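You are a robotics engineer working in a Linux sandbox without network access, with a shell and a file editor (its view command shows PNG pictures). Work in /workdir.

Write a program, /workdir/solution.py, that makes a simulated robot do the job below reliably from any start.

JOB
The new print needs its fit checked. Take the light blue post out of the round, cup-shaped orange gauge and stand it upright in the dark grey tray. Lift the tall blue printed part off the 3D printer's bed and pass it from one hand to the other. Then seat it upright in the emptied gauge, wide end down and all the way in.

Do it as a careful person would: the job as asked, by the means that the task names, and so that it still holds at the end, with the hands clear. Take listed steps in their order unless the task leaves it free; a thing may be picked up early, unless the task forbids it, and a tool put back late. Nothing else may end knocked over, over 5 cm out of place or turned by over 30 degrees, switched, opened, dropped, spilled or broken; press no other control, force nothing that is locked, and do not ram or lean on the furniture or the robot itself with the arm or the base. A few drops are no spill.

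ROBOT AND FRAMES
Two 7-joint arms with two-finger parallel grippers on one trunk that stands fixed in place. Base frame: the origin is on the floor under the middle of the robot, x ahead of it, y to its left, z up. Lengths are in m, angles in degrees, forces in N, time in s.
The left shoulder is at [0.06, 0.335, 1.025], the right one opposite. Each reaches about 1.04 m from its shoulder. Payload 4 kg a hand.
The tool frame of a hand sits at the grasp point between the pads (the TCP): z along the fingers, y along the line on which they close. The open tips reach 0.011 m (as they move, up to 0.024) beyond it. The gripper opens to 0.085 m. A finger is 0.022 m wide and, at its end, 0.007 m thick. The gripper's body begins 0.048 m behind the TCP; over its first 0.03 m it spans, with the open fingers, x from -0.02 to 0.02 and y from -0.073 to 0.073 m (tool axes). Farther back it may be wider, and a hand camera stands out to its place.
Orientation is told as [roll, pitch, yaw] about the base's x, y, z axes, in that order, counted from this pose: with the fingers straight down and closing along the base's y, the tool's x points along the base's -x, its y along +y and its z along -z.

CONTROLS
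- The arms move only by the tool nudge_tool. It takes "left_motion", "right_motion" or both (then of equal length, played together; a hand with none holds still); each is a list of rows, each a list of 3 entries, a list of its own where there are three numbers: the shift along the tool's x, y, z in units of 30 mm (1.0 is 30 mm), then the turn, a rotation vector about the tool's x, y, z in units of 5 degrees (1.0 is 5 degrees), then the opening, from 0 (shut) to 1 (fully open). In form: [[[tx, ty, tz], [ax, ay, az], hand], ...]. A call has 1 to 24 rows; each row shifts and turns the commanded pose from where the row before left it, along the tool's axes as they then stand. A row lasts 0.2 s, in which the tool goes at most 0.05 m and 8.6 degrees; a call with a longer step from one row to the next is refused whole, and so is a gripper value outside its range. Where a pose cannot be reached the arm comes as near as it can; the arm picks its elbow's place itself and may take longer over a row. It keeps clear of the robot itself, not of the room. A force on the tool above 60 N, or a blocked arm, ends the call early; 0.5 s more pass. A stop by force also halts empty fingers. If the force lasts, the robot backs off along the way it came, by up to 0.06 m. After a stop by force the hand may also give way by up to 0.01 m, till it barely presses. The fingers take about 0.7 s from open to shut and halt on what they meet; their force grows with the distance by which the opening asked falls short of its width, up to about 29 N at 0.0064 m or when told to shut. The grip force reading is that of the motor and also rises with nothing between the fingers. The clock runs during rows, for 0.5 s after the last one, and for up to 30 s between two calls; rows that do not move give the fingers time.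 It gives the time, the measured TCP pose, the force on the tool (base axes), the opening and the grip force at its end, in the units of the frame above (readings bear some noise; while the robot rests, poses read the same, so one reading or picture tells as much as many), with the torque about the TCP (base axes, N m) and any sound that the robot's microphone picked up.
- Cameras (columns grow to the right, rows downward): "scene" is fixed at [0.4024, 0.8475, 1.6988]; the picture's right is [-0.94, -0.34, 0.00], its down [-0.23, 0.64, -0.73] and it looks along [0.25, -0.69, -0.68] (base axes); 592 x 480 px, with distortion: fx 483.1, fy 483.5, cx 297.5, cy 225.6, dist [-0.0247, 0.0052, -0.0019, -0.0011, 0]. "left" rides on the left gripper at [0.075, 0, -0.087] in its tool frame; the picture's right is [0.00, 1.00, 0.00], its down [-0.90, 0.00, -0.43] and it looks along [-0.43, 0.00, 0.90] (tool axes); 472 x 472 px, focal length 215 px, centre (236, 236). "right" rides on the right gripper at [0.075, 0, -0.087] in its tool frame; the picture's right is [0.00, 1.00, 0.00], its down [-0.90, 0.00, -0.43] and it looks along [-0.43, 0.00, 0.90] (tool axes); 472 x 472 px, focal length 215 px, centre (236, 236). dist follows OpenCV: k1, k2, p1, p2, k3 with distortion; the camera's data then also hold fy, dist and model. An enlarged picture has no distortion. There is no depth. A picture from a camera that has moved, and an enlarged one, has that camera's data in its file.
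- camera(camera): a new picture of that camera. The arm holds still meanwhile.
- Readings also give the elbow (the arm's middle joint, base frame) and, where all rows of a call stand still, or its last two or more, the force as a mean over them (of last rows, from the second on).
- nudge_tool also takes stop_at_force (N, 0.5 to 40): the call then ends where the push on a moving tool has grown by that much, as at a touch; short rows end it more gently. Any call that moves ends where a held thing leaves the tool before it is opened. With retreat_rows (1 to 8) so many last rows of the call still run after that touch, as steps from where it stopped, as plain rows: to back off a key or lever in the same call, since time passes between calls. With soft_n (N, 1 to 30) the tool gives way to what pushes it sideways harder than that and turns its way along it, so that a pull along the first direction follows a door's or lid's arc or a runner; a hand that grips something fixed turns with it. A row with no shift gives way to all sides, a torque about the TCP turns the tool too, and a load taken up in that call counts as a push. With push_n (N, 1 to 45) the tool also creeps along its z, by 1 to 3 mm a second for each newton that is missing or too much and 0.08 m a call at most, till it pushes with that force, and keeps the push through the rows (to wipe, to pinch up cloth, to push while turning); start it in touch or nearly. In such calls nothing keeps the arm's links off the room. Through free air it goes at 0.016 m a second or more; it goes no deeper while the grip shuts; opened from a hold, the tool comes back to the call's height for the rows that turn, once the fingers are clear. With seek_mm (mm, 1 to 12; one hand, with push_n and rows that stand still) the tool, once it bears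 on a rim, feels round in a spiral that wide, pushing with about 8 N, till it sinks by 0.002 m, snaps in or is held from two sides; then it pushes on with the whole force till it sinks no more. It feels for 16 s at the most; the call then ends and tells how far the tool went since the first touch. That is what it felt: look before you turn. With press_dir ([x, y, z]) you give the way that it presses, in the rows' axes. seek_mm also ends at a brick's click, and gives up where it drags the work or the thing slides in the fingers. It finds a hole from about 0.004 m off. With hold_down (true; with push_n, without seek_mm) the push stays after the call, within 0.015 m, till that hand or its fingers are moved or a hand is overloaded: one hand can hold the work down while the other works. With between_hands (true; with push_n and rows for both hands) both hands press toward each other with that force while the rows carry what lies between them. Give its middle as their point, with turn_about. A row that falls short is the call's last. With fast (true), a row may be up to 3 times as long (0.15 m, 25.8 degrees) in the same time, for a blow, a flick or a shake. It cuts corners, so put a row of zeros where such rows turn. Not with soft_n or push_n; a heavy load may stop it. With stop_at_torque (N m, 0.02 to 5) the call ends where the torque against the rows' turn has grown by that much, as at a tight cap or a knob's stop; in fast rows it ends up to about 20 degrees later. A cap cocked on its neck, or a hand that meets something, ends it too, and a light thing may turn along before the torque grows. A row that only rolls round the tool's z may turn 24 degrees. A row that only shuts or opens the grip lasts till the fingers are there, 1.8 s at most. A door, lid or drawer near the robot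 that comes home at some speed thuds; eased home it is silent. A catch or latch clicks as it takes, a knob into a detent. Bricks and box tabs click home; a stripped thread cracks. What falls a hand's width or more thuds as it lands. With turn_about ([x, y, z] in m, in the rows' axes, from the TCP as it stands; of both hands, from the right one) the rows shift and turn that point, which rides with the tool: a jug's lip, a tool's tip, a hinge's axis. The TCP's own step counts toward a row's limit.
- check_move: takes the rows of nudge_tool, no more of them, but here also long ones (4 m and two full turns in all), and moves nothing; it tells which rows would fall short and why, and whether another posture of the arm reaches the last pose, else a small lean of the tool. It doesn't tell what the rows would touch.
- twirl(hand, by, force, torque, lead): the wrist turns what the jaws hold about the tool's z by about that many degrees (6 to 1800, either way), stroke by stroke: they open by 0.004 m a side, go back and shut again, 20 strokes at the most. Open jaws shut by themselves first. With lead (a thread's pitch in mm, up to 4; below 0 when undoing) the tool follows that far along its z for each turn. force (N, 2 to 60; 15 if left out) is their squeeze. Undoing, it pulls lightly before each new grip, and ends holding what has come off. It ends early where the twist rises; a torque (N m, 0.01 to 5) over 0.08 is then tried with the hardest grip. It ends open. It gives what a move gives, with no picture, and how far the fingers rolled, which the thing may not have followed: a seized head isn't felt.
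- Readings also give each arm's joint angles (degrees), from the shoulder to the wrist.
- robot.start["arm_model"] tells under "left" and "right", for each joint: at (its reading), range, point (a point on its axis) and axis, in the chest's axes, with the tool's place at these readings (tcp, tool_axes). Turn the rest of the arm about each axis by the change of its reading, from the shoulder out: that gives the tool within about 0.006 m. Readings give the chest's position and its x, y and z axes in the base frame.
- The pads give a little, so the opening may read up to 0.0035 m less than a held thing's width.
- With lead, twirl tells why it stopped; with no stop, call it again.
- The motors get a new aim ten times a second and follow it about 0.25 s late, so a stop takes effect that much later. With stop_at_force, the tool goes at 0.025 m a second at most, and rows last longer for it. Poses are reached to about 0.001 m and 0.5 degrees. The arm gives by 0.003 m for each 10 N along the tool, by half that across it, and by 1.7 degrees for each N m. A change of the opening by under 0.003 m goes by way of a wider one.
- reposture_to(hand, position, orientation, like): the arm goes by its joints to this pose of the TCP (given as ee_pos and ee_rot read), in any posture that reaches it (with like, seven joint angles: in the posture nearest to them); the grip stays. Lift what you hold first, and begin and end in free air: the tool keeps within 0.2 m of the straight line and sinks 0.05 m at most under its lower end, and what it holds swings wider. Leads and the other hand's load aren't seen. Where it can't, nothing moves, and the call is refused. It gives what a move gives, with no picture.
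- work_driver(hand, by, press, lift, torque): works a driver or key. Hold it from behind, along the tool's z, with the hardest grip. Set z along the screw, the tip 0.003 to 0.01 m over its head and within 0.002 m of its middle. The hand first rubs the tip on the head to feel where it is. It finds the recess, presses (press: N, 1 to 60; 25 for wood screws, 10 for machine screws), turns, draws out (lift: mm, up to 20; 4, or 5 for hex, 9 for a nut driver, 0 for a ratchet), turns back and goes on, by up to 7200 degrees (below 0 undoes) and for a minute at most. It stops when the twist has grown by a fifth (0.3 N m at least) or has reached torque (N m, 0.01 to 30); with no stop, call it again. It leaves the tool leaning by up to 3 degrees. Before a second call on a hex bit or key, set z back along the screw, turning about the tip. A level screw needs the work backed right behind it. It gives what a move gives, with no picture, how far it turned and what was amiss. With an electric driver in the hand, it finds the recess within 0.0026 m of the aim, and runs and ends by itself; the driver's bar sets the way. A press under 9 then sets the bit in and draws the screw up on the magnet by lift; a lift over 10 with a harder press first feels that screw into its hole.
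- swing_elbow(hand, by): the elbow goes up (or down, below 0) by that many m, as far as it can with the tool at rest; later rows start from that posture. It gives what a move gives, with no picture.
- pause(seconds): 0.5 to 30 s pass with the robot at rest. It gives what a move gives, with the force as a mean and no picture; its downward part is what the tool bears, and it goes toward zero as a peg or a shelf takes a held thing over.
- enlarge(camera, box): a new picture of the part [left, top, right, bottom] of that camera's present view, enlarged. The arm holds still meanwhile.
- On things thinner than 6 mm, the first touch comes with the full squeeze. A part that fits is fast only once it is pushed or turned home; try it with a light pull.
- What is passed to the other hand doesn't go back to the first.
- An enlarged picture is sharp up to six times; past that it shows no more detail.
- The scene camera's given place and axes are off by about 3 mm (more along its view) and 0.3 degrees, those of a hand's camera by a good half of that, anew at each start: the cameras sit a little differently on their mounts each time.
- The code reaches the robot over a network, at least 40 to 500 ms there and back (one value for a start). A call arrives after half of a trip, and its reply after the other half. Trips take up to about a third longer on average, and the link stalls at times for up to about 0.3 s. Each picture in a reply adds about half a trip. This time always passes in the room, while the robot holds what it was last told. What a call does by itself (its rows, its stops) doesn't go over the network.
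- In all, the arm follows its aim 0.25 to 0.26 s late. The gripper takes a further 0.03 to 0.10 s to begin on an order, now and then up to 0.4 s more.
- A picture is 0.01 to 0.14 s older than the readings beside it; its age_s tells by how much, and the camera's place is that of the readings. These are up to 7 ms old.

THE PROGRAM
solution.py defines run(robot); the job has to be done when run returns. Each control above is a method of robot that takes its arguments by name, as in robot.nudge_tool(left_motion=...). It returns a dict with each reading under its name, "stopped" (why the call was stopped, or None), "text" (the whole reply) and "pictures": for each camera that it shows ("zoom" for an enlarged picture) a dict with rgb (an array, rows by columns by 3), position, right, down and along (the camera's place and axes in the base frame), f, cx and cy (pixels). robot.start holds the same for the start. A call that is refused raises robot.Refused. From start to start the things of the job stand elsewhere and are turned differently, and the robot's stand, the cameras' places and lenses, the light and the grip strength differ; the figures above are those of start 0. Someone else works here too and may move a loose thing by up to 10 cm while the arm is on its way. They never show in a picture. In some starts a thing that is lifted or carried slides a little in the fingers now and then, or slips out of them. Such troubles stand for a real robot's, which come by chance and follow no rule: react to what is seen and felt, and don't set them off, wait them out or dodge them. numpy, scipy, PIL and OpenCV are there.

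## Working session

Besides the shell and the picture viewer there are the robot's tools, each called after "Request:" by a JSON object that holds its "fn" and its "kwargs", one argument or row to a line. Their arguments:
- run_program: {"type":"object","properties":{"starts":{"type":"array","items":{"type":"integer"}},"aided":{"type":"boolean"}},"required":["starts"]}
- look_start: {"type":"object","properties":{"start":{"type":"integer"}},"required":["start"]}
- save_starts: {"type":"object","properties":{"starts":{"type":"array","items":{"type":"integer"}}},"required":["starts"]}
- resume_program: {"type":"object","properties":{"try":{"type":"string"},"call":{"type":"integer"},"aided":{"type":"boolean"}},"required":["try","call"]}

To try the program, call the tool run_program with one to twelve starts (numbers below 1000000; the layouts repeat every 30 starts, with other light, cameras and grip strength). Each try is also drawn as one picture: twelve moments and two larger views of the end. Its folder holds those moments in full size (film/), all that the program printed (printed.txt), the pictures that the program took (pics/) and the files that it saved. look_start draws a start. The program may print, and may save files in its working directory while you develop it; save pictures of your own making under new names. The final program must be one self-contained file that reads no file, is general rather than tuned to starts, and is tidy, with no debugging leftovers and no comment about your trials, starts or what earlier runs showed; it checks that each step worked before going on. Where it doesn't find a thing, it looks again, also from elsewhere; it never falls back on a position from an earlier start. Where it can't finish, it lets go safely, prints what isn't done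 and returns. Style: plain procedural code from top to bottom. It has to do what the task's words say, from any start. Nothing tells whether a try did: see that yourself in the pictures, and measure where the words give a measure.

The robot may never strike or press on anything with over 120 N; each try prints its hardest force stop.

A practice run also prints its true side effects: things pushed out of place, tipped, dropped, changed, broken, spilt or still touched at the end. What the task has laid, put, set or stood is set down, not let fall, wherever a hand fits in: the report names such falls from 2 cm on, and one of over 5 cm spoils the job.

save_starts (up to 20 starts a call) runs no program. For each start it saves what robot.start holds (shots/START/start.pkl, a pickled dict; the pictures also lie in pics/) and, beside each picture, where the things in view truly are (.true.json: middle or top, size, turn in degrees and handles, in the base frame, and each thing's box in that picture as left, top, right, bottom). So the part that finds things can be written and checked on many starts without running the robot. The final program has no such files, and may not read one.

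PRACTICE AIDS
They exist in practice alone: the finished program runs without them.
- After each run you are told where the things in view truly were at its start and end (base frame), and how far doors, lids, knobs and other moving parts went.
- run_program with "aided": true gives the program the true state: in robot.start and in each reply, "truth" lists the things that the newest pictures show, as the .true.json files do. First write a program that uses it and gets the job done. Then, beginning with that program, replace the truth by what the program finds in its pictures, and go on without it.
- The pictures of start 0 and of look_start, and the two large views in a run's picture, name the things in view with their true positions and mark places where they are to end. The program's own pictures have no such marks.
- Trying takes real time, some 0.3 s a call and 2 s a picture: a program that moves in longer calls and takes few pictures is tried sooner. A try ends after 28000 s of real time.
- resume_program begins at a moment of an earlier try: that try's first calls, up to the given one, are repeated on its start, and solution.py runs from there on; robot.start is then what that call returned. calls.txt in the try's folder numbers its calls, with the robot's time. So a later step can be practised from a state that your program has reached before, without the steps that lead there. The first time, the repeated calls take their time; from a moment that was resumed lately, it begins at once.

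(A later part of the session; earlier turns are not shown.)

```bash
cd /workdir && sed -n 720,1130p solution.py
```

```text
    axes = turn(UP, heading - bearing(axes[:, 2])) @ axes
    return foot - axes @ held[hand][1], axes


def fit_in_hand(robot, hand, name, foot, axis, from_the_side=False):
    """Foot and axis, in the tool frame, of a piece between the fingers, from a guess in that frame.
    The hand's own camera sees only the end beyond the fingers; a tilt takes the other hand's view as well."""
    position, axes = measured(hand)
    height, deeper = -foot @ axis, np.cross(axis, [0, 1, 0])
    views = [without(view, OTHER[name]) for view in look(robot, *([hand, OTHER[hand]] if from_the_side else [hand]))]

    def place(numbers):
        turned = turn([0, 1, 0], numbers[3]) @ axis
        gripped = foot + height * axis + numbers[0] * deeper + [0, numbers[1], 0]
        return position + axes @ (gripped - (height + numbers[2]) * turned), axes @ turned

    spread = [0.002, 0.002, 0.02, 2 if from_the_side else 0.001]
    fits = [fit(views, PIECE, "blue", place, [0, 0, slid, 0], spread) for slid in (0, 0.025)]
    best = max(fits, key=lambda place: agreements(views, PIECE, "blue", *place).sum())
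    if agreements(views, PIECE, "blue", *best).max() < 0.15:
        return None
    return axes.T @ (best[0] - position), axes.T @ best[1]


def check_hold(robot, hand, from_the_side=False):
    """See how far the piece has slid in the fingers and, from the side, how it has turned in them."""
    name, foot, axis = held[hand]
    seen = fit_in_hand(robot, hand, name, foot, axis, from_the_side)
    if seen is None:
        foot = -PIECE_HEIGHT * axis
    elif from_the_side:
        foot, axis = seen[0] * [1, 0, 1], seen[1] if np.linalg.norm(seen[1] - axis) > 0.02 else axis
    else:
        foot = foot + (seen[0] - foot) @ axis * axis
    held[hand] = name, foot, axis
    if not firmly_held(hand):
        raise Trouble(f"the {name} has slid to the tips of the {hand} fingers")


def grasp_pose(foot, axis, height, heading, dip):
    return foot + height * axis, tipping(axis) @ aim(heading, dip)


def close_on(robot, hand, name, pose):
    """From a pose drawn back from it, go on to this grasp of a piece, and shut the fingers."""
    move(robot, hand, [pose], 0.07)
    foot, axis = places[name]
    position, axes = measured(hand)
    foot, axis = axes.T @ (foot - position), axes.T @ axis
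    seen = fit_in_hand(robot, hand, name, foot, axis)
    if seen is None or np.linalg.norm(seen[0] - foot) > 0.012:
        raise Trouble(f"the {name} is not in the middle of the {hand} fingers")
    set_fingers(robot, hand, 0.0)
    if not holds(hand):
        raise Trouble(f"the {hand} fingers did not get the {name}")
    held[hand] = name, foot * [1, 0, 1], unit(axis * [1, 0, 1])


def pick_up(robot, hand, name, height, heading, dip):
    """Grip a standing piece this far above its foot, from as near to this heading and dip as there is room for."""
    set_fingers(robot, hand, 1.0)
    for _ in range(6):
        foot, axis = places[name]
        options = []
        for aside, steeper in product(range(-60, 61, 10), (0, -10, 10, -20, 20)):
            pose = grasp_pose(foot, axis, height, heading + aside, max(dip + steeper, 6))
            lifted = pose[0] + 0.03 * UP, pose[1]
            options.append((abs(aside) + 3 * abs(steeper), [drawn_back(pose, 0.12), pose, lifted]))
        chosen = go_to_best(robot, hand, options, [name])
        if chosen is None:
            raise Trouble(f"the {hand} hand has no way to the {name}")
        way = chosen[1]
        axes = way[1][1]
        for distance, allowed in ((0.06, 0.02), (0, 0.01)):
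            foot, axis = places[name]
            seen = find_piece(look(robot, hand), name, foot, 0.05)
            if seen is None or np.linalg.norm(seen[0] - foot) > allowed or seen[1] @ axis < 0.98:
                break
            places[name] = seen
            pose = seen[0] + height * seen[1], axes
            if distance == 0:
                return close_on(robot, hand, name, pose)
            move(robot, hand, [drawn_back(pose, distance)], 0.1)
        move(robot, hand, way[:1], 0.1)
        if lean(locate_piece(robot, name, 0.2)[1]) > 45:
            break
    raise Trouble(f"the {name} is not where it was seen")


def shift(robot, hand, foot, heading):
    """Take the held piece's foot along a straight line, in short legs with a check of the hold after each."""
    aimed[hand] = measured(hand)
    start, start_heading = held_place(hand)[0], bearing(aimed[hand][1][:, 2])
    turned = wrapped(heading - start_heading)
    legs = int(np.linalg.norm(foot - start) / 0.045) + 1
    stations = [(start + (foot - start) * i / legs, start_heading + turned * i / legs) for i in range(legs + 1)]
    for station in stations[1:]:
        for _ in range(3):
            move(robot, hand, [pose_for(hand, *station)], 0.07)
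            check_hold(robot, hand)
            if np.linalg.norm(held_place(hand)[0] - station[0]) < 0.005:
                break


def carry(robot, hand, spot, heading):
    """Lift the held piece as far as the things on its way need, and carry it to over a spot."""
    aimed[hand] = measured(hand)
    start, start_heading = held_place(hand)[0], bearing(aimed[hand][1][:, 2])
    spheres = obstacles(hand)
    for height in CARRY_HEIGHTS[:2] if over_bed(start) else CARRY_HEIGHTS:
        for aside in (0, -15, 15, -30, 30):
            way = [pose_for(hand, at_height(start, height), start_heading),
                   pose_for(hand, at_height(spot, height), heading + aside)]
            if in_reach(hand, way[1:]) and keeps_clear(hand, way, spheres, 0.012) and can_follow(robot, hand, way):
                if abs(start[2] - height) > 0.005:
                    shift(robot, hand, at_height(start, height), start_heading)
                return shift(robot, hand, at_height(spot, height), heading + aside)
    raise Trouble(f"the {hand} hand has no clear way for the {held[hand][0]}")


def touch_down(robot, hand):
    """Lower the held piece slowly until it bears on something."""
    position, axes = aimed[hand] = measured(hand)
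    return move(robot, hand, [(position - (held_place(hand)[0][2] - BENCH + 0.012) * UP, axes)], 0.02, stop_at_force=3)


def let_go(robot, hand, opening=1.0):
    """Open the fingers and draw the hand back from what was between them."""
    if hand in held:
        places[held[hand][0]] = held_place(hand)
        del held[hand]
    if grip[hand] < 1:
        if readings[hand + "_opening"] < 0.02:
            # Shut fingers may be resting on top of what slipped out of them.
            ceiling = UNDER_PRINT_HEAD if over_bed(aimed[hand][0]) else np.inf
            move(robot, hand, [raised(aimed[hand], min(aimed[hand][0][2] + 0.03, ceiling))], 0.025, stop_at_force=8)
        set_fingers(robot, hand, opening)
        move(robot, hand, [drawn_back(aimed[hand], 0.10)], 0.1)


def free_spots():
    """Spots of the bench between printer and gauge, with room for a piece to stand."""
    gauge, (bed, front), (tray, tray_heading) = places["gauge"], places["bed"], places["tray"]
    spots = [at_height(gauge + (bed - gauge) * share + aside * toward(front - 90), BENCH)
             for share in np.linspace(0, 0.6, 13) for aside in np.linspace(-0.02, 0.16, 10)]
    return [spot for spot in spots if apart(spot, gauge) > 0.095 and beyond_tray(spot - tray, tray_heading) > 0.055
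            and (spot - bed) @ toward(front) > 0.17]


def carry_aside(robot, hand):
    """Carry a piece that is firmly held to over the nearest free spot."""
    if hand in held and firmly_held(hand) and lean(held_place(hand)[1]) < 45:
        foot = held_place(hand)[0]
        spot = min(free_spots(), key=lambda spot: apart(spot, foot), default=foot)
        carry(robot, hand, spot, bearing(aimed[hand][1][:, 2]))


def set_down(robot, hand):
    if hand in held and readings[hand + "_contact_force"][2] < 2.5:
        touch_down(robot, hand)


def lying_grasp(foot, axis, height, roll, dip, flip):
    """A grasp of a lying piece from above, drawn back as far as the finger tips need to clear its floor."""
    position, axes = grasp_pose(foot, axis, height, bearing(axis) + roll, dip)
    axes = axes @ turn(UP, flip)
    lowest = min(foot[2] - FOOT_RADIUS * np.hypot(*axis[:2]), (foot + 0.134 * axis)[2] - SHAFT_RADIUS)
    in_tray = beyond_tray(position - places["tray"][0], places["tray"][1]) < 0
    floor = BED if lowest > BED - 0.02 else BENCH + TRAY_FLOOR * in_tray
    tips = np.array([[x, side * y, z] for x in (-0.011, 0.011) for side in (-1, 1)
                     for y, z in ((0.031, 0.021), (0.023, 0.023))])
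    back = (floor + 0.002 - (position + tips @ axes.T)[:, 2].min()) / max(-axes[2, 2], 0.1)
    return drawn_back((position, axes), max(back, 0)), back


def lying_grasps(foot, axis):
    """Options for gripping a lying piece. Those that dip toward its foot are the best for standing it up."""
    options = []
    for grasp in product((0.072, 0.088, 0.105, 0.124), range(-60, 61, 15), range(-25, 46, 10), (0, 180)):
        height, roll, dip, flip = grasp
        pose, back = lying_grasp(foot, axis, *grasp)
        if back < 0.015 and (dip > 20 or (flip == 0 and height > 0.08)):
            cost = abs(roll) + abs(dip - 20) + 500 * abs(height - 0.09) + flip / 6
            options.append((cost, [drawn_back(pose, 0.09), pose], grasp))
    return options


def erect(robot, hand):
    """Turn a piece that was gripped lying upright, on the way to a free spot. Returns whether there was room.
    A hand that would then point upward stays level, which leaves the piece a lean that it rights itself from."""
    start, spheres, options = aimed[hand], obstacles(hand), []
    spots = sorted(free_spots(), key=lambda spot: apart(spot, start[0]))[:48:8]
    for spot, height, aside in product(spots, (BENCH + 0.14, BENCH + 0.19), range(-75, 76, 15)):
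        heading = bearing(spot - SHOULDER[hand]) + aside
        position, axes = pose_for(hand, at_height(spot, CARRY_HEIGHTS[0]), heading)
        end = position, turn(toward(heading + 90), max(87 - lean(axes[:, 2]), 0)) @ axes
        way = [raised(between(start, end, 0.4), height), raised(end, height), end]
        options.append((turn_between(start, end) + 500 * (height + apart(spot, start[0])), way))
    for _, way in sorted(options, key=lambda option: option[0]):
        landing = way[-1][0] - (held_place(hand, way[-1])[0][2] - BENCH) * UP, way[-1][1]
        leaving = [landing, drawn_back(landing, 0.10)]
        if (in_reach(hand, [start] + way + leaving) and keeps_clear(hand, leaving, spheres, 0.008, with_load=False)
                and keeps_clear(hand, [start] + way, spheres, 0.004) and can_follow(robot, hand, way + leaving)):
            move(robot, hand, way, 0.07)
            return True
    return False


def stand_up(robot, hand, name, tried):
    """Pick up a piece that has fallen over, by a grasp unlike those tried, and stand it on a free spot."""
    locate_gauge(robot)
    locate_tray(robot)
    set_fingers(robot, hand, 0.56)
    for _ in range(4):
        foot, axis = places[name]
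        options = [option for option in lying_grasps(foot, axis) if option[2][2:] not in tried]
        chosen = go_to_best(robot, hand, options, [name], 0)
        if chosen is None:
            raise Trouble(f"the {hand} hand cannot reach the fallen {name}")
        seen, seen_axis = locate_piece(robot, name, 0.15)
        if lean(seen_axis) < 45:
            return let_go(robot, hand)
        if np.linalg.norm(seen + 0.09 * seen_axis - foot - 0.09 * axis) < 0.005 and seen_axis @ axis > 0.98:
            break
    tried.append(chosen[2][2:])
    pose, _ = lying_grasp(*places[name], *chosen[2])
    move(robot, hand, [drawn_back(pose, 0.06)], 0.1)
    close_on(robot, hand, name, pose)
    move(robot, hand, [drawn_back(pose, 0.06)], 0.07)
    if erect(robot, hand):
        touch_down(robot, hand)
    else:
        move(robot, hand, [pose], 0.02, stop_at_force=3)
    let_go(robot, hand, 0.56)
    go_to_rest(robot, hand)


def take(robot, hand, name, height, heading, dip):
    """Find a piece, stand it up if it has fallen over, and grip it."""
    tried = []
    for _ in range(4):
        if lean(locate_piece(robot, name, 0.3)[1]) < 45:
            return pick_up(robot, hand, name, height, heading, dip)
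        stand_up(robot, hand, name, tried)
    raise Trouble(f"the {name} has fallen over and could not be stood up")


# ---------------------------------------------------------------- the job

def post_is_in_tray(robot):
    foot, axis = locate_piece(robot, "post", 0.2)
    tray, heading = locate_tray(robot)
    return lean(axis) < 5 and foot[2] < BENCH + 0.014 and beyond_tray(foot - tray, heading) < -0.025


def part_is_seated(robot):
    foot, axis = locate_piece(robot, "part", 0.2)
    gauge = locate_gauge(robot)
    return lean(axis) < 4 and foot[2] < BENCH + GAUGE_FLOOR + 0.006 and apart(foot, gauge) < 0.025


def post_into_tray(robot):
    locate_tray(robot)
    take(robot, "left", "post", 0.072, bearing(places["post"][0] - SHOULDER["left"]) - 30, 35)
    tray, _ = locate_tray(robot)
    for _ in range(4):
        carry(robot, "left", tray, bearing(tray - SHOULDER["left"]) - 20)
        tray, _ = locate_tray(robot)
        if apart(tray, held_place("left")[0]) < 0.012 and touch_down(robot, "left"):
            check_hold(robot, "left")
            if held_place("left")[0][2] < BENCH + TRAY_FLOOR + 0.009:
                let_go(robot, "left")
                break
    if "left" in held or not post_is_in_tray(robot):
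        raise Trouble("the post does not stand in the tray")


def plan_pass():
    """A spot between printer and gauge where both hands have room: the foot, and the two hands' headings."""
    gauge, (bed, front) = places["gauge"], places["bed"]
    options = []
    for height, distance, around in product((CARRY_HEIGHTS[0], BENCH + 0.075, BENCH + 0.11), (0.10, 0.13, 0.16),
                                            (0, -15, 20, 40, 60)):
        foot = at_height(gauge + distance * toward(bearing(bed - gauge) + around), height)
        for aside, spread in product(range(-30, 31, 10), (110, 100, 120)):
            cost = 300 * (height - BENCH) + 100 * distance + abs(around) / 10 + abs(aside) / 8 + abs(spread - 110) / 5
            options.append((cost, foot, front + 170 + aside, spread))
    spheres = obstacles("left", "right")
    for _, foot, heading, spread in sorted(options, key=lambda option: option[0]):
        giving, taking = pose_for("left", foot, heading), grasp_pose(foot, UP, 0.066, heading + spread, 12)
        ways = {"left": [giving, drawn_back(giving, 0.10)], "right": [drawn_back(taking, 0.11), taking]}
        if all(in_reach(hand, way) and keeps_clear(hand, way, spheres, 0.012) for hand, way in ways.items()):
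            return foot, heading, heading + spread
    raise Trouble("there is no room to pass the part")


def pass_part(robot):
    glance(robot)
    take(robot, "left", "part", 0.100, places["bed"][1] + 195, 10)
    glance(robot)
    foot, giving, taking = plan_pass()
    bed, front = places["bed"]
    start = held_place("left")[0]
    if over_bed(start):
        carry(robot, "left", start + (0.175 - (start - bed) @ toward(front)) * toward(front), front + 180)
    carry(robot, "left", foot, giving)
    shift(robot, "left", foot, giving)
    pose = grasp_pose(foot, UP, 0.066, taking, 12)
    if go_to_best(robot, "right", [(0, [drawn_back(pose, 0.11)])]) is None:
        raise Trouble("the right hand has no way to the part")
    for distance in (0.055, 0):
        check_hold(robot, "left", from_the_side=True)
        if held_place("left")[0][2] < foot[2] - 0.005:
            shift(robot, "left", foot, giving)
        seen, axis = places["part"] = held_place("left")
        pose = grasp_pose(seen, axis, 0.066, taking, 12)
        if distance:
            move(robot, "right", [drawn_back(pose, distance)], 0.1)
    close_on(robot, "right", "part", pose)
    del held["left"]
    set_fingers(robot, "left", 1.0)


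def insert(robot, side):
    """Dip one edge of the foot into the gauge, slide it against the wall, straighten the part and push it home."""
    foot, heading = held_place("right")[0], bearing(aimed["right"][1][:, 2])
    upright, along = pose_for("right", foot, heading)[1], toward(heading + 90 * side)
    rim = places["gauge"] + GAUGE_HEIGHT * UP

    def pose(ahead, above, tilt):
        axes = turn(np.cross(UP, along), tilt) @ upright
        return rim + ahead * along + above * UP - axes @ held["right"][1], axes

    above = 0.012
    for ahead in (-0.010, -0.005, -0.001, 0.002, 0.0055):
        move(robot, "right", [pose(ahead, above, 10)], 0.02)
        move(robot, "right", [pose(ahead, -0.008, 10)], 0.01, stop_at_force=2)
        above = held_place("right")[0][2] - rim[2]
    move(robot, "right", [pose(0.007, above - 0.004, 0)], 0.007, stop_at_force=6)
    touched = move(robot, "right", [pose(0.007, -0.034, 0)], 0.02, stop_at_force=6)
    check_hold(robot, "right")
    return touched and held_place("right")[0][2] < BENCH + GAUGE_FLOOR + 0.006


def seat_part(robot):
    if "right" in held:
        move(robot, "left", [drawn_back(aimed["left"], 0.10)], 0.1)
    else:
        take(robot, "right", "part", 0.070, bearing(places["part"][0] - SHOULDER["right"]), 15)
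    for side in (1, -1):
        for _ in range(4):
            watch(robot, "left", places["gauge"] + 0.06 * UP, bearing(places["gauge"] - SHOULDER["left"]) - 30, 0.17)
            gauge = locate_gauge(robot)
            carry(robot, "right", gauge, bearing(gauge - SHOULDER["right"]))
            if apart(locate_gauge(robot), held_place("right")[0]) < 0.015:
                break
        check_hold(robot, "right", from_the_side=True)
        if insert(robot, side):
            let_go(robot, "right")
            break
    if "right" in held or not part_is_seated(robot):
        raise Trouble("the part is not seated in the gauge")


def clear_hands(robot):
    """Set down whatever is still held, and take both hands to where they wait."""
    for hand in ("right", "left"):
        for step in (carry_aside, set_down, let_go, go_to_rest):
            try:
                step(robot, hand)
            except (Trouble, robot.Refused) as trouble:
                print("While clearing the hands:", trouble)


def check_the_end(robot):
    """With the hands out of the way, see that both pieces are still where they belong, and mend it if not."""
    clear_hands(robot)
    if not post_is_in_tray(robot):
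        post_into_tray(robot)
    if not part_is_seated(robot):
        seat_part(robot)


def run(robot):
    readings.update(robot.start)
    for hand in SHOULDER:
        aimed[hand], grip[hand] = measured(hand), 1.0
    to_do = [(survey, "find the things"),
             (post_into_tray, "stand the post in the tray"),
             (pass_part, "pass the part from hand to hand"),
             (seat_part, "seat the part in the gauge"),
             (check_the_end, "make sure that both pieces are in place")]
    clear_hands(robot)
    failures = 0
    while to_do and failures < 4:
        step, words = to_do[0]
        try:
            step(robot)
            to_do, failures = to_do[1:], 0
        except (Trouble, robot.Refused) as trouble:
            print(f"Trying to {words}: {trouble}")
            failures += 1
            clear_hands(robot)
    clear_hands(robot)
    if to_do:
        print("Not done: " + "; ".join(words for _, words in to_do))
    else:
        print("The post stands in the tray and the part is seated in the gauge.")
```

```bash
cd /workdir && cat build.sh && tail -c 200 src/a_head.py | cat -A | tail -4 && head -3 src/b_vision.py | cat -A && tail -8 src/b_vision.py | cat -A | cut -c1-100 && head -4 src/c_find.py | cat -A | cut -c1-100
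```

```text
#!/bin/bash
# ./build.sh dev | final
cd /workdir
cat src/a_head.py src/b_vision.py src/c_find.py src/d_move.py src/e_job.py > final.py
if [ "$1" = final ]; then cp final.py solution.py; else cat final.py $2 devlog2.py > solution.py; fi
python3 -m pyflakes solution.py 2>/dev/null; python3 -c "import ast;ast.parse(open('solution.py').read())"
"Tool axes with the fingers pointing along a heading, dipped below the level, the camera on top."""$
    return turn(UP, heading) @ turn([0, 1, 0], dip) @ np.array([[0, 0, 1], [0, -1, 0], [1, 0, 0]])$
$
# ---------------------------------------------------------------- seeing$
$
def view_of(picture):$
    outline = outline[outside_by(polygons, outline) > -0.3]$
    tolerance = max(1.8, 0.0018 * pixels_per_metre(view, foot + shape[-1][-1][1] / 2 * axis))$
    edges = edges_near(view, colour, polygons, tolerance)$
    if len(edges) < 25:$
        return 0.0$
    return float(np.mean(cKDTree(edges).query(outline)[0] < tolerance))$
$
$
$
def agreements(views, shape, colour, foot, axis):$
    return np.array([agreement(view, shape, colour, foot, axis) for view in views])$
$
```

```bash
cd /workdir && python3 - <<'E'
p='src/a_head.py'; s=open(p).read().rstrip('\n')+'\n\n\n'; open(p,'w').write(s)
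p='src/b_vision.py'; s=open(p).read().rstrip('\n')+'\n\n\n'; open(p,'w').write(s)
p='src/c_find.py'; s=open(p).read().lstrip('\n'); open(p,'w').write(s)
E
./build.sh final && python3 - <<'E'
import re
s=open('/workdir/solution.py').read()
print('triple blanks', len(re.findall(r'\n\n\n\n',s)), 'maxlen', max(map(len,s.splitlines())))
print([m.group(0)[:60] for m in re.finditer(r'[^\n]\n\n(def |class |# -----)',s)])
print([w for w in ('truth','open(','pickle','imwrite','savez') if w in s])
E
md5sum solution.py
```

```text
triple blanks 0 maxlen 120
['g\n\ndef ', 'r\n\ndef ', 'g\n\ndef ', 'g\n\ndef ', 'e\n\ndef ', 'b\n\ndef ']
[]
780ae60d0a216d2d5a23eede55b58f8d  solution.py
```

Request:
{"fn": "run_program", "kwargs": {
  "starts": [1020,1021,1022,1023,1024,1025,1026,1027,1028,1029,1030,1031],
  "aided": false
}}

```text
start 1020: the program ran to its end; ended at 152 s after 171 calls; force stops 0; side effects: none; picture: runs/031_start1020/film.png
truly, at the start (base frame, m): light blue printed post middle [0.594, 0.24, 0.975], turned 45.0 degrees; finished parts tray middle [0.79, 0.439, 0.914], turned -8.0 degrees; blue printed part middle [0.917, 0.021, 1.058], turned 45.0 degrees; orange flange gauge middle [0.594, 0.24, 0.915], turned 45.0 degrees; laptop middle [0.598, -0.26, 0.91], turned 45.0 degrees; rubber stamp middle [0.3, -0.378, 0.939], turned 45.0 degrees; near touch panel middle [0.294, 0.579, 0.919], turned 49.0 degrees
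truly, at the end (base frame, m): light blue printed post middle [0.794, 0.44, 0.973], turned 70.0 degrees; finished parts tray middle [0.79, 0.439, 0.914], turned -8.0 degrees; blue printed part middle [0.591, 0.247, 0.975], turned 13.0 degrees; orange flange gauge middle [0.591, 0.247, 0.915], turned 45.0 degrees; laptop middle [0.598, -0.26, 0.91], turned 45.0 degrees; near touch panel middle [0.294, 0.579, 0.919], turned 49.0 degrees
truly, parts that move: print bed slides from 0 (shut) to 170 (open) mm: 0 at the start, 0 to 0 on the way, 0 at the end; left airtight box clip turns from 0 (shut) to 95 (open) degrees: 0 at the start, 0 to 0 on the way, 0 at the end; gantry cable chain slides from 0 (shut) to 85 (open) mm: 0 at the start, 0 to 0 on the way, 0 at the end; bed cable chain slides from 0 (shut) to 85 (open) mm: 0 at the start, 0 to 0 on the way, 0 at the end; right airtight box clip turns from 0 (shut) to 95 (open) degrees: 0 at the start, 0 to 0 on the way, 0 at the end; print head slides from 0 (shut) to 110 (open) mm: 0 at the start, 0 to 0 on the way, 0 at the end; printer gantry slides from 0 (shut) to 168 (open) mm: 0 at the start, 0 to 0.1 on the way, 0.1 at the end; head cable chain slides from 0 (shut) to 55 (open) mm: 0 at the start, 0 to 0 on the way, 0 at the end
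The post stands in the tray and the part is seated in the gauge.

start 1021: the program ran to its end; ended at 144 s after 167 calls; force stops 0; side effects: none; picture: runs/031_start1021/film.png
truly, at the start (base frame, m): light blue printed post middle [0.638, 0.285, 0.975], turned 45.0 degrees; finished parts tray middle [0.565, 0.422, 0.914], turned 42.0 degrees; blue printed part middle [0.917, 0.021, 1.058], turned 45.0 degrees; orange flange gauge middle [0.639, 0.285, 0.915], turned 45.0 degrees; laptop middle [0.598, -0.26, 0.91], turned 45.0 degrees; rubber stamp middle [0.3, -0.378, 0.939], turned 45.0 degrees
truly, at the end (base frame, m): light blue printed post middle [0.563, 0.424, 0.973], turned 71.0 degrees; finished parts tray middle [0.565, 0.422, 0.914], turned 42.0 degrees; blue printed part middle [0.632, 0.293, 0.975], turned 13.0 degrees; orange flange gauge middle [0.632, 0.292, 0.915], turned 45.0 degrees; laptop middle [0.598, -0.26, 0.91], turned 45.0 degrees; rubber stamp middle [0.3, -0.378, 0.939], turned 45.0 degrees; near touch panel middle [0.294, 0.579, 0.919], turned 49.0 degrees
truly, parts that move: print bed slides from 0 (shut) to 170 (open) mm: 0 at the start, 0 to 0 on the way, 0 at the end; bed cable chain slides from 0 (shut) to 85 (open) mm: 0 at the start, 0 to 0 on the way, 0 at the end; gantry cable chain slides from 0 (shut) to 85 (open) mm: 0 at the start, 0 to 0 on the way, 0 at the end; left airtight box clip turns from 0 (shut) to 95 (open) degrees: 0 at the start, 0 to 0 on the way, 0 at the end; print head slides from 0 (shut) to 110 (open) mm: 0 at the start, 0 to 0 on the way, 0 at the end; printer gantry slides from 0 (shut) to 168 (open) mm: 0 at the start, 0 to 0.1 on the way, 0.1 at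 the end; head cable chain slides from 0 (shut) to 55 (open) mm: 0 at the start, 0 to 0 on the way, 0 at the end
The post stands in the tray and the part is seated in the gauge.

start 1022: the program ran to its end; ended at 157 s after 165 calls; force stops 0; side effects: none; picture: runs/031_start1022/film.png
truly, at the start (base frame, m): light blue printed post middle [0.535, 0.252, 0.975], turned 45.0 degrees; finished parts tray middle [0.678, 0.443, 0.914], turned 96.0 degrees; blue printed part middle [0.882, 0.056, 1.058], turned 45.0 degrees; orange flange gauge middle [0.535, 0.252, 0.915], turned 45.0 degrees; laptop middle [0.562, -0.225, 0.91], turned 45.0 degrees
truly, at the end (base frame, m): light blue printed post middle [0.678, 0.447, 0.973], turned 75.0 degrees; finished parts tray middle [0.678, 0.443, 0.914], turned 96.0 degrees; blue printed part middle [0.529, 0.258, 0.975], turned 16.0 degrees; orange flange gauge middle [0.53, 0.258, 0.915], turned 44.0 degrees; laptop middle [0.562, -0.225, 0.91], turned 45.0 degrees; rubber stamp middle [0.265, -0.343, 0.939], turned 45.0 degrees; laptop lid middle [0.715, -0.378, 1.026], turned to 128.1 degrees (shut 0.0, open 135.0); job card middle [0.375, -0.431, 0.901], turned 135.0 degrees
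truly, parts that move: laptop lid turns from 0 (shut) to 135 (open) degrees: 128.1 at the start, 128.1 to 128.1 on the way, 128.1 at the end; print bed slides from 0 (shut) to 170 (open) mm: 0 at the start, 0 to 0 on the way, -0 at the end; left airtight box clip turns from 0 (shut) to 95 (open) degrees: 0 at the start, 0 to 0 on the way, 0 at the end; gantry cable chain slides from 0 (shut) to 85 (open) mm: 0 at the start, 0 to 0 on the way, 0 at the end; near touch panel stop button slides from 0 (shut) to 5 (open) mm: -0 at the start, -0 to -0 on the way, -0 at the end; print head slides from 0 (shut) to 110 (open) mm: 0 at the start, 0 to 0 on the way, 0 at the end; printer gantry slides from 0 (shut) to 168 (open) mm: 0 at the start, 0 to 0.1 on the way, 0.1 at the end; bed cable chain slides from 0 (shut) to 85 (open) mm: 0 at the start, 0 to 0 on the way, -0 at the end
The post stands in the tray and the part is seated in the gauge.

start 1023: the program ran to its end; ended at 163 s after 173 calls; force stops 0; side effects: none; picture: runs/031_start1023/film.png
truly, at the start (base frame, m): light blue printed post middle [0.569, 0.216, 0.975], turned 45.0 degrees; finished parts tray middle [0.645, 0.478, 0.914], turned -27.0 degrees; blue printed part middle [0.917, 0.021, 1.058], turned 45.0 degrees; orange flange gauge middle [0.569, 0.216, 0.915], turned 45.0 degrees; laptop middle [0.598, -0.26, 0.91], turned 45.0 degrees; rubber stamp middle [0.3, -0.378, 0.939], turned 45.0 degrees
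truly, at the end (base frame, m): light blue printed post middle [0.647, 0.484, 0.973], turned 80.0 degrees; finished parts tray middle [0.645, 0.478, 0.914], turned -27.0 degrees; blue printed part middle [0.564, 0.219, 0.975], turned 13.0 degrees; orange flange gauge middle [0.564, 0.219, 0.915], turned 45.0 degrees; laptop middle [0.598, -0.26, 0.91], turned 45.0 degrees; rubber stamp middle [0.3, -0.378, 0.939], turned 45.0 degrees; near touch panel middle [0.294, 0.579, 0.919], turned 49.0 degrees
truly, parts that move: print bed slides from 0 (shut) to 170 (open) mm: 0 at the start, 0 to 0 on the way, 0 at the end; left airtight box clip turns from 0 (shut) to 95 (open) degrees: 0 at the start, 0 to 0 on the way, 0 at the end; near touch panel stop button slides from 0 (shut) to 5 (open) mm: -0 at the start, -0 to -0 on the way, -0 at the end; far touch panel stop button slides from 0 (shut) to 5 (open) mm: -0 at the start, -0 to -0 on the way, -0 at the end; right airtight box clip turns from 0 (shut) to 95 (open) degrees: 0 at the start, 0 to 0 on the way, 0 at the end; gantry cable chain slides from 0 (shut) to 85 (open) mm: 0 at the start, 0 to 0 on the way, 0 at the end; print head slides from 0 (shut) to 110 (open) mm: 0 at the start, 0 to 0 on the way, 0 at the end; printer gantry slides from 0 (shut) to 168 (open) mm: 0 at the start, 0 to 0.1 on the way, 0.1 at the end
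The post stands in the tray and the part is seated in the gauge.

start 1024: the program ran to its end; ended at 184 s after 165 calls; force stops 0; side effects: none; picture: runs/031_start1024/film.png
truly, at the start (base frame, m): light blue printed post middle [0.666, 0.242, 0.975], turned 45.0 degrees; finished parts tray middle [0.831, 0.358, 0.914], turned -116.0 degrees; blue printed part middle [0.988, 0.021, 1.058], turned 45.0 degrees; orange flange gauge middle [0.666, 0.242, 0.915], turned 45.0 degrees; rubber stamp middle [0.371, -0.378, 0.939], turned 45.0 degrees; near touch panel middle [0.365, 0.579, 0.919], turned 49.0 degrees; laptop middle [0.668, -0.26, 0.91], turned 45.0 degrees
truly, at the end (base frame, m): light blue printed post middle [0.833, 0.357, 0.973], turned 65.0 degrees; finished parts tray middle [0.831, 0.358, 0.914], turned -116.0 degrees; blue printed part middle [0.662, 0.249, 0.975], turned 9.0 degrees; orange flange gauge middle [0.662, 0.248, 0.915], turned 45.0 degrees; laptop middle [0.668, -0.26, 0.91], turned 45.0 degrees; rubber stamp middle [0.371, -0.378, 0.939], turned 45.0 degrees; near touch panel middle [0.365, 0.579, 0.919], turned 49.0 degrees
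truly, parts that move: print bed slides from 0 (shut) to 170 (open) mm: 0 at the start, 0 to 0 on the way, 0 at the end; gantry cable chain slides from 0 (shut) to 85 (open) mm: 0 at the start, 0 to 0.1 on the way, 0.1 at the end; left airtight box clip turns from 0 (shut) to 95 (open) degrees: 0 at the start, 0 to 0 on the way, 0 at the end; bed cable chain slides from 0 (shut) to 85 (open) mm: 0 at the start, 0 to 0 on the way, 0 at the end; print head slides from 0 (shut) to 110 (open) mm: 0 at the start, 0 to 0 on the way, 0 at the end; printer gantry slides from 0 (shut) to 168 (open) mm: 0 at the start, 0 to 0.1 on the way, 0.1 at the end; head cable chain slides from 0 (shut) to 55 (open) mm: 0 at the start, 0 to 0 on the way, 0 at the end
The post stands in the tray and the part is seated in the gauge.

start 1025: the program ran to its end; ended at 162 s after 173 calls; force stops 0; side effects: none; picture: runs/031_start1025/film.png
truly, at the start (base frame, m): light blue printed post middle [0.603, 0.25, 0.975], turned 45.0 degrees; finished parts tray middle [0.913, 0.504, 0.914], turned 56.0 degrees; blue printed part middle [0.917, 0.021, 1.058], turned 45.0 degrees; orange flange gauge middle [0.603, 0.249, 0.915], turned 45.0 degrees; laptop middle [0.598, -0.26, 0.91], turned 45.0 degrees; near touch panel middle [0.294, 0.579, 0.919], turned 49.0 degrees; rubber stamp middle [0.3, -0.378, 0.939], turned 45.0 degrees
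truly, at the end (base frame, m): light blue printed post middle [0.916, 0.501, 0.973], turned 75.0 degrees; finished parts tray middle [0.913, 0.504, 0.914], turned 56.0 degrees; blue printed part middle [0.597, 0.252, 0.975], turned 12.0 degrees; orange flange gauge middle [0.597, 0.252, 0.915], turned 45.0 degrees; laptop middle [0.598, -0.26, 0.91], turned 45.0 degrees; rubber stamp middle [0.3, -0.378, 0.939], turned 45.0 degrees; near touch panel middle [0.294, 0.579, 0.919], turned 49.0 degrees
truly, parts that move: print bed slides from 0 (shut) to 170 (open) mm: 0 at the start, 0 to 0 on the way, 0 at the end; bed cable chain slides from 0 (shut) to 85 (open) mm: 0 at the start, 0 to 0 on the way, 0 at the end; gantry cable chain slides from 0 (shut) to 85 (open) mm: 0 at the start, 0 to 0 on the way, 0 at the end; left airtight box clip turns from 0 (shut) to 95 (open) degrees: 0 at the start, 0 to 0 on the way, 0 at the end; right airtight box clip turns from 0 (shut) to 95 (open) degrees: 0 at the start, 0 to 0 on the way, 0 at the end; print head slides from 0 (shut) to 110 (open) mm: 0 at the start, 0 to 0 on the way, 0 at the end; printer gantry slides from 0 (shut) to 168 (open) mm: 0 at the start, 0 to 0.1 on the way, 0.1 at the end; head cable chain slides from 0 (shut) to 55 (open) mm: 0 at the start, 0 to 0 on the way, 0 at the end
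The post stands in the tray and the part is seated in the gauge.

start 1026: the program ran to its end; ended at 211 s after 165 calls; force stops 0; side effects: none; picture: runs/031_start1026/film.png
truly, at the start (base frame, m): light blue printed post middle [0.72, 0.269, 0.975], turned 45.0 degrees; finished parts tray middle [0.803, 0.445, 0.914], turned -92.0 degrees; blue printed part middle [0.917, 0.021, 1.058], turned 45.0 degrees; orange flange gauge middle [0.721, 0.269, 0.915], turned 45.0 degrees; laptop middle [0.598, -0.26, 0.91], turned 45.0 degrees; rubber stamp middle [0.3, -0.378, 0.939], turned 45.0 degrees; near touch panel middle [0.294, 0.579, 0.919], turned 49.0 degrees
truly, at the end (base frame, m): light blue printed post middle [0.801, 0.445, 0.973], turned 69.0 degrees; finished parts tray middle [0.803, 0.445, 0.914], turned -92.0 degrees; blue printed part middle [0.714, 0.272, 0.975], turned 15.0 degrees; orange flange gauge middle [0.714, 0.272, 0.915], turned 44.0 degrees; laptop middle [0.598, -0.26, 0.91], turned 45.0 degrees; rubber stamp middle [0.3, -0.378, 0.939], turned 45.0 degrees; near touch panel middle [0.294, 0.579, 0.919], turned 49.0 degrees
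truly, parts that move: print bed slides from 0 (shut) to 170 (open) mm: 0 at the start, 0 to 0 on the way, 0 at the end; gantry cable chain slides from 0 (shut) to 85 (open) mm: 0 at the start, 0 to 0.1 on the way, 0.1 at the end; print head slides from 0 (shut) to 110 (open) mm: 0 at the start, 0 to 0 on the way, 0 at the end; left airtight box clip turns from 0 (shut) to 95 (open) degrees: 0 at the start, 0 to 0 on the way, 0 at the end; bed cable chain slides from 0 (shut) to 85 (open) mm: 0 at the start, 0 to 0 on the way, 0 at the end; printer gantry slides from 0 (shut) to 168 (open) mm: 0 at the start, 0 to 0.1 on the way, 0.1 at the end; head cable chain slides from 0 (shut) to 55 (open) mm: 0 at the start, 0 to 0 on the way, 0 at the end
The post stands in the tray and the part is seated in the gauge.

start 1027: the program ran to its end; ended at 201 s after 230 calls; force stops 0; side effects: none; picture: runs/031_start1027/film.png
truly, at the start (base frame, m): light blue printed post middle [0.605, 0.322, 0.975], turned 45.0 degrees; finished parts tray middle [0.537, 0.539, 0.914], turned -137.0 degrees; blue printed part middle [0.917, 0.091, 1.058], turned 45.0 degrees; orange flange gauge middle [0.605, 0.322, 0.915], turned 45.0 degrees; near touch panel middle [0.294, 0.65, 0.919], turned 49.0 degrees; laptop middle [0.598, -0.189, 0.91], turned 45.0 degrees; rubber stamp middle [0.3, -0.308, 0.939], turned 45.0 degrees; near touch panel stop button middle [0.314, 0.774, 0.951], slid to -0.0 (shut 0.0, open 0.005)
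truly, at the end (base frame, m): light blue printed post middle [0.535, 0.542, 0.973], turned 91.0 degrees; finished parts tray middle [0.537, 0.539, 0.914], turned -137.0 degrees; blue printed part middle [0.6, 0.327, 0.975], turned -2.0 degrees; orange flange gauge middle [0.6, 0.327, 0.915], turned 44.0 degrees; laptop middle [0.598, -0.189, 0.91], turned 45.0 degrees; rubber stamp middle [0.3, -0.308, 0.939], turned 45.0 degrees; job card middle [0.41, -0.396, 0.901], turned 135.0 degrees; laptop lid middle [0.751, -0.343, 1.026], turned to 128.1 degrees (shut 0.0, open 135.0)
truly, parts that move: near touch panel stop button slides from 0 (shut) to 5 (open) mm: -0 at the start, -0 to -0 on the way, -0 at the end; laptop lid turns from 0 (shut) to 135 (open) degrees: 128.1 at the start, 128.1 to 128.1 on the way, 128.1 at the end; print bed slides from 0 (shut) to 170 (open) mm: 0 at the start, 0 to 0 on the way, 0 at the end; left airtight box clip turns from 0 (shut) to 95 (open) degrees: 0 at the start, 0 to 0 on the way, 0 at the end; far touch panel stop button slides from 0 (shut) to 5 (open) mm: -0 at the start, -0 to -0 on the way, -0 at the end; gantry cable chain slides from 0 (shut) to 85 (open) mm: 0 at the start, 0 to 0 on the way, 0 at the end; print head slides from 0 (shut) to 110 (open) mm: 0 at the start, 0 to 0 on the way, 0 at the end; printer gantry slides from 0 (shut) to 168 (open) mm: 0 at the start, 0 to 0.1 on the way, 0.1 at the end
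Trying to pass the part from hand to hand: the part slipped out of the left hand
The post stands in the tray and the part is seated in the gauge.

start 1028: the program ran to its end; ended at 169 s after 197 calls; force stops 0; side effects: none; picture: runs/031_start1028/film.png
truly, at the start (base frame, m): light blue printed post middle [0.631, 0.136, 0.975], turned 45.0 degrees; finished parts tray middle [0.745, 0.371, 0.914], turned 112.0 degrees; blue printed part middle [0.988, -0.05, 1.058], turned 45.0 degrees; orange flange gauge middle [0.631, 0.136, 0.915], turned 45.0 degrees; near touch panel middle [0.365, 0.508, 0.919], turned 49.0 degrees
truly, at the end (base frame, m): light blue printed post middle [0.748, 0.372, 0.973], turned 77.0 degrees; finished parts tray middle [0.745, 0.371, 0.914], turned 112.0 degrees; blue printed part middle [0.626, 0.142, 0.975], turned -2.0 degrees; orange flange gauge middle [0.626, 0.142, 0.915], turned 45.0 degrees; near touch panel middle [0.365, 0.508, 0.919], turned 49.0 degrees; laptop middle [0.668, -0.331, 0.91], turned 45.0 degrees; near touch panel stop button middle [0.385, 0.633, 0.951], slid to -0.0 (shut 0.0, open 0.005); rubber stamp middle [0.371, -0.449, 0.939], turned 45.0 degrees
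truly, parts that move: near touch panel stop button slides from 0 (shut) to 5 (open) mm: -0 at the start, -0 to -0 on the way, -0 at the end; left airtight box clip turns from 0 (shut) to 95 (open) degrees: 0 at the start, 0 to 0 on the way, 0 at the end; print bed slides from 0 (shut) to 170 (open) mm: 0 at the start, 0 to 0 on the way, 0 at the end; gantry cable chain slides from 0 (shut) to 85 (open) mm: 0 at the start, 0 to 0.1 on the way, 0.1 at the end; print head slides from 0 (shut) to 110 (open) mm: 0 at the start, 0 to 0 on the way, 0 at the end; printer gantry slides from 0 (shut) to 168 (open) mm: 0 at the start, 0 to 0.1 on the way, 0.1 at the end; bed cable chain slides from 0 (shut) to 85 (open) mm: 0 at the start, 0 to 0 on the way, 0 at the end; head cable chain slides from 0 (shut) to 55 (open) mm: 0 at the start, 0 to 0 on the way, 0 at the end
Trying to pass the part from hand to hand: the part has slid to the tips of the left fingers
The post stands in the tray and the part is seated in the gauge.

start 1029: the program ran to its end; ended at 188 s after 180 calls; force stops 0; side effects: spare post tipped; picture: runs/031_start1029/film.png
truly, at the start (base frame, m): light blue printed post middle [0.631, 0.277, 0.975], turned 45.0 degrees; finished parts tray middle [0.852, 0.491, 0.914], turned -85.0 degrees; blue printed part middle [0.952, 0.056, 1.058], turned 45.0 degrees; orange flange gauge middle [0.631, 0.277, 0.915], turned 45.0 degrees; laptop middle [0.633, -0.225, 0.91], turned 45.0 degrees; near touch panel middle [0.329, 0.615, 0.919], turned 49.0 degrees; rubber stamp middle [0.336, -0.343, 0.939], turned 45.0 degrees
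truly, at the end (base frame, m): light blue printed post middle [0.802, 0.306, 0.924], turned 71.0 degrees; finished parts tray middle [0.852, 0.491, 0.914], turned -85.0 degrees; blue printed part middle [0.952, 0.056, 1.058], turned 45.0 degrees; orange flange gauge middle [0.631, 0.277, 0.915], turned 45.0 degrees; laptop middle [0.633, -0.225, 0.91], turned 45.0 degrees; rubber stamp middle [0.336, -0.343, 0.939], turned 45.0 degrees; job card middle [0.445, -0.431, 0.901], turned 135.0 degrees
truly, parts that move: print bed slides from 0 (shut) to 170 (open) mm: 0 at the start, 0 to 0 on the way, 0 at the end; gantry cable chain slides from 0 (shut) to 85 (open) mm: 0 at the start, 0 to 0 on the way, 0 at the end; left airtight box clip turns from 0 (shut) to 95 (open) degrees: 0 at the start, 0 to 0 on the way, 0 at the end; bed cable chain slides from 0 (shut) to 85 (open) mm: 0 at the start, 0 to 0 on the way, 0 at the end; print head slides from 0 (shut) to 110 (open) mm: 0 at the start, 0 to 0 on the way, 0 at the end
Trying to stand the post in the tray: the post slipped out of the left hand
Trying to stand the post in the tray: the left hand cannot reach the fallen post
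Trying to stand the post in the tray: the left hand cannot reach the fallen post
Trying to stand the post in the tray: the left hand cannot reach the fallen post
Not done: stand the post in the tray; pass the part from hand to hand; seat the part in the gauge; make sure that both pieces are in place

start 1030: the program ran to its end; ended at 159 s after 165 calls; force stops 0; side effects: none; picture: runs/031_start1030/film.png
truly, at the start (base frame, m): light blue printed post middle [0.64, 0.286, 0.975], turned 45.0 degrees; finished parts tray middle [0.738, 0.45, 0.914], turned 54.0 degrees; blue printed part middle [0.917, 0.021, 1.058], turned 45.0 degrees; orange flange gauge middle [0.64, 0.286, 0.915], turned 45.0 degrees; laptop middle [0.598, -0.26, 0.91], turned 45.0 degrees; near touch panel middle [0.294, 0.579, 0.919], turned 49.0 degrees
truly, at the end (base frame, m): light blue printed post middle [0.743, 0.457, 0.973], turned 70.0 degrees; finished parts tray middle [0.738, 0.45, 0.914], turned 54.0 degrees; blue printed part middle [0.636, 0.29, 0.975], turned 11.0 degrees; orange flange gauge middle [0.637, 0.29, 0.915], turned 45.0 degrees; laptop middle [0.598, -0.26, 0.91], turned 45.0 degrees; rubber stamp middle [0.3, -0.378, 0.939], turned 45.0 degrees; near touch panel middle [0.294, 0.579, 0.919], turned 49.0 degrees
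truly, parts that move: print bed slides from 0 (shut) to 170 (open) mm: 0 at the start, 0 to 0 on the way, 0 at the end; gantry cable chain slides from 0 (shut) to 85 (open) mm: 0 at the start, 0 to 0.1 on the way, 0.1 at the end; bed cable chain slides from 0 (shut) to 85 (open) mm: 0 at the start, 0 to 0 on the way, 0 at the end; left airtight box clip turns from 0 (shut) to 95 (open) degrees: 0 at the start, 0 to 0 on the way, 0 at the end; print head slides from 0 (shut) to 110 (open) mm: 0 at the start, 0 to 0 on the way, 0 at the end; printer gantry slides from 0 (shut) to 168 (open) mm: 0 at the start, 0 to 0.1 on the way, 0.1 at the end; head cable chain slides from 0 (shut) to 55 (open) mm: 0 at the start, 0 to 0 on the way, 0 at the end
The post stands in the tray and the part is seated in the gauge.

start 1031: the program ran to its end; ended at 180 s after 163 calls; force stops 0; side effects: none; picture: runs/031_start1031/film.png
truly, at the start (base frame, m): light blue printed post middle [0.621, 0.267, 0.975], turned 45.0 degrees; finished parts tray middle [0.729, 0.408, 0.914], turned -179.0 degrees; blue printed part middle [0.917, 0.021, 1.058], turned 45.0 degrees; orange flange gauge middle [0.621, 0.267, 0.915], turned 45.0 degrees; laptop middle [0.598, -0.26, 0.91], turned 45.0 degrees; near touch panel middle [0.294, 0.579, 0.919], turned 49.0 degrees
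truly, at the end (base frame, m): light blue printed post middle [0.724, 0.413, 0.973], turned 68.0 degrees; finished parts tray middle [0.729, 0.408, 0.914], turned -179.0 degrees; blue printed part middle [0.619, 0.274, 0.975], turned 15.0 degrees; orange flange gauge middle [0.619, 0.273, 0.915], turned 44.0 degrees; laptop middle [0.598, -0.26, 0.91], turned 45.0 degrees; rubber stamp middle [0.3, -0.378, 0.939], turned 45.0 degrees; near touch panel middle [0.294, 0.579, 0.919], turned 49.0 degrees
truly, parts that move: print bed slides from 0 (shut) to 170 (open) mm: 0 at the start, 0 to 0 on the way, 0 at the end; bed cable chain slides from 0 (shut) to 85 (open) mm: 0 at the start, 0 to 0 on the way, 0 at the end; gantry cable chain slides from 0 (shut) to 85 (open) mm: 0 at the start, 0 to 0.1 on the way, 0.1 at the end; left airtight box clip turns from 0 (shut) to 95 (open) degrees: 0 at the start, 0 to 0 on the way, 0 at the end; near touch panel stop button slides from 0 (shut) to 5 (open) mm: -0 at the start, -0 to -0 on the way, -0 at the end; print head slides from 0 (shut) to 110 (open) mm: 0 at the start, 0 to 0 on the way, 0 at the end; printer gantry slides from 0 (shut) to 168 (open) mm: 0 at the start, 0 to 0.1 on the way, 0.1 at the end; head cable chain slides from 0 (shut) to 55 (open) mm: 0 at the start, 0 to 0 on the way, 0 at the end
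The post stands in the tray and the part is seated in the gauge.
```

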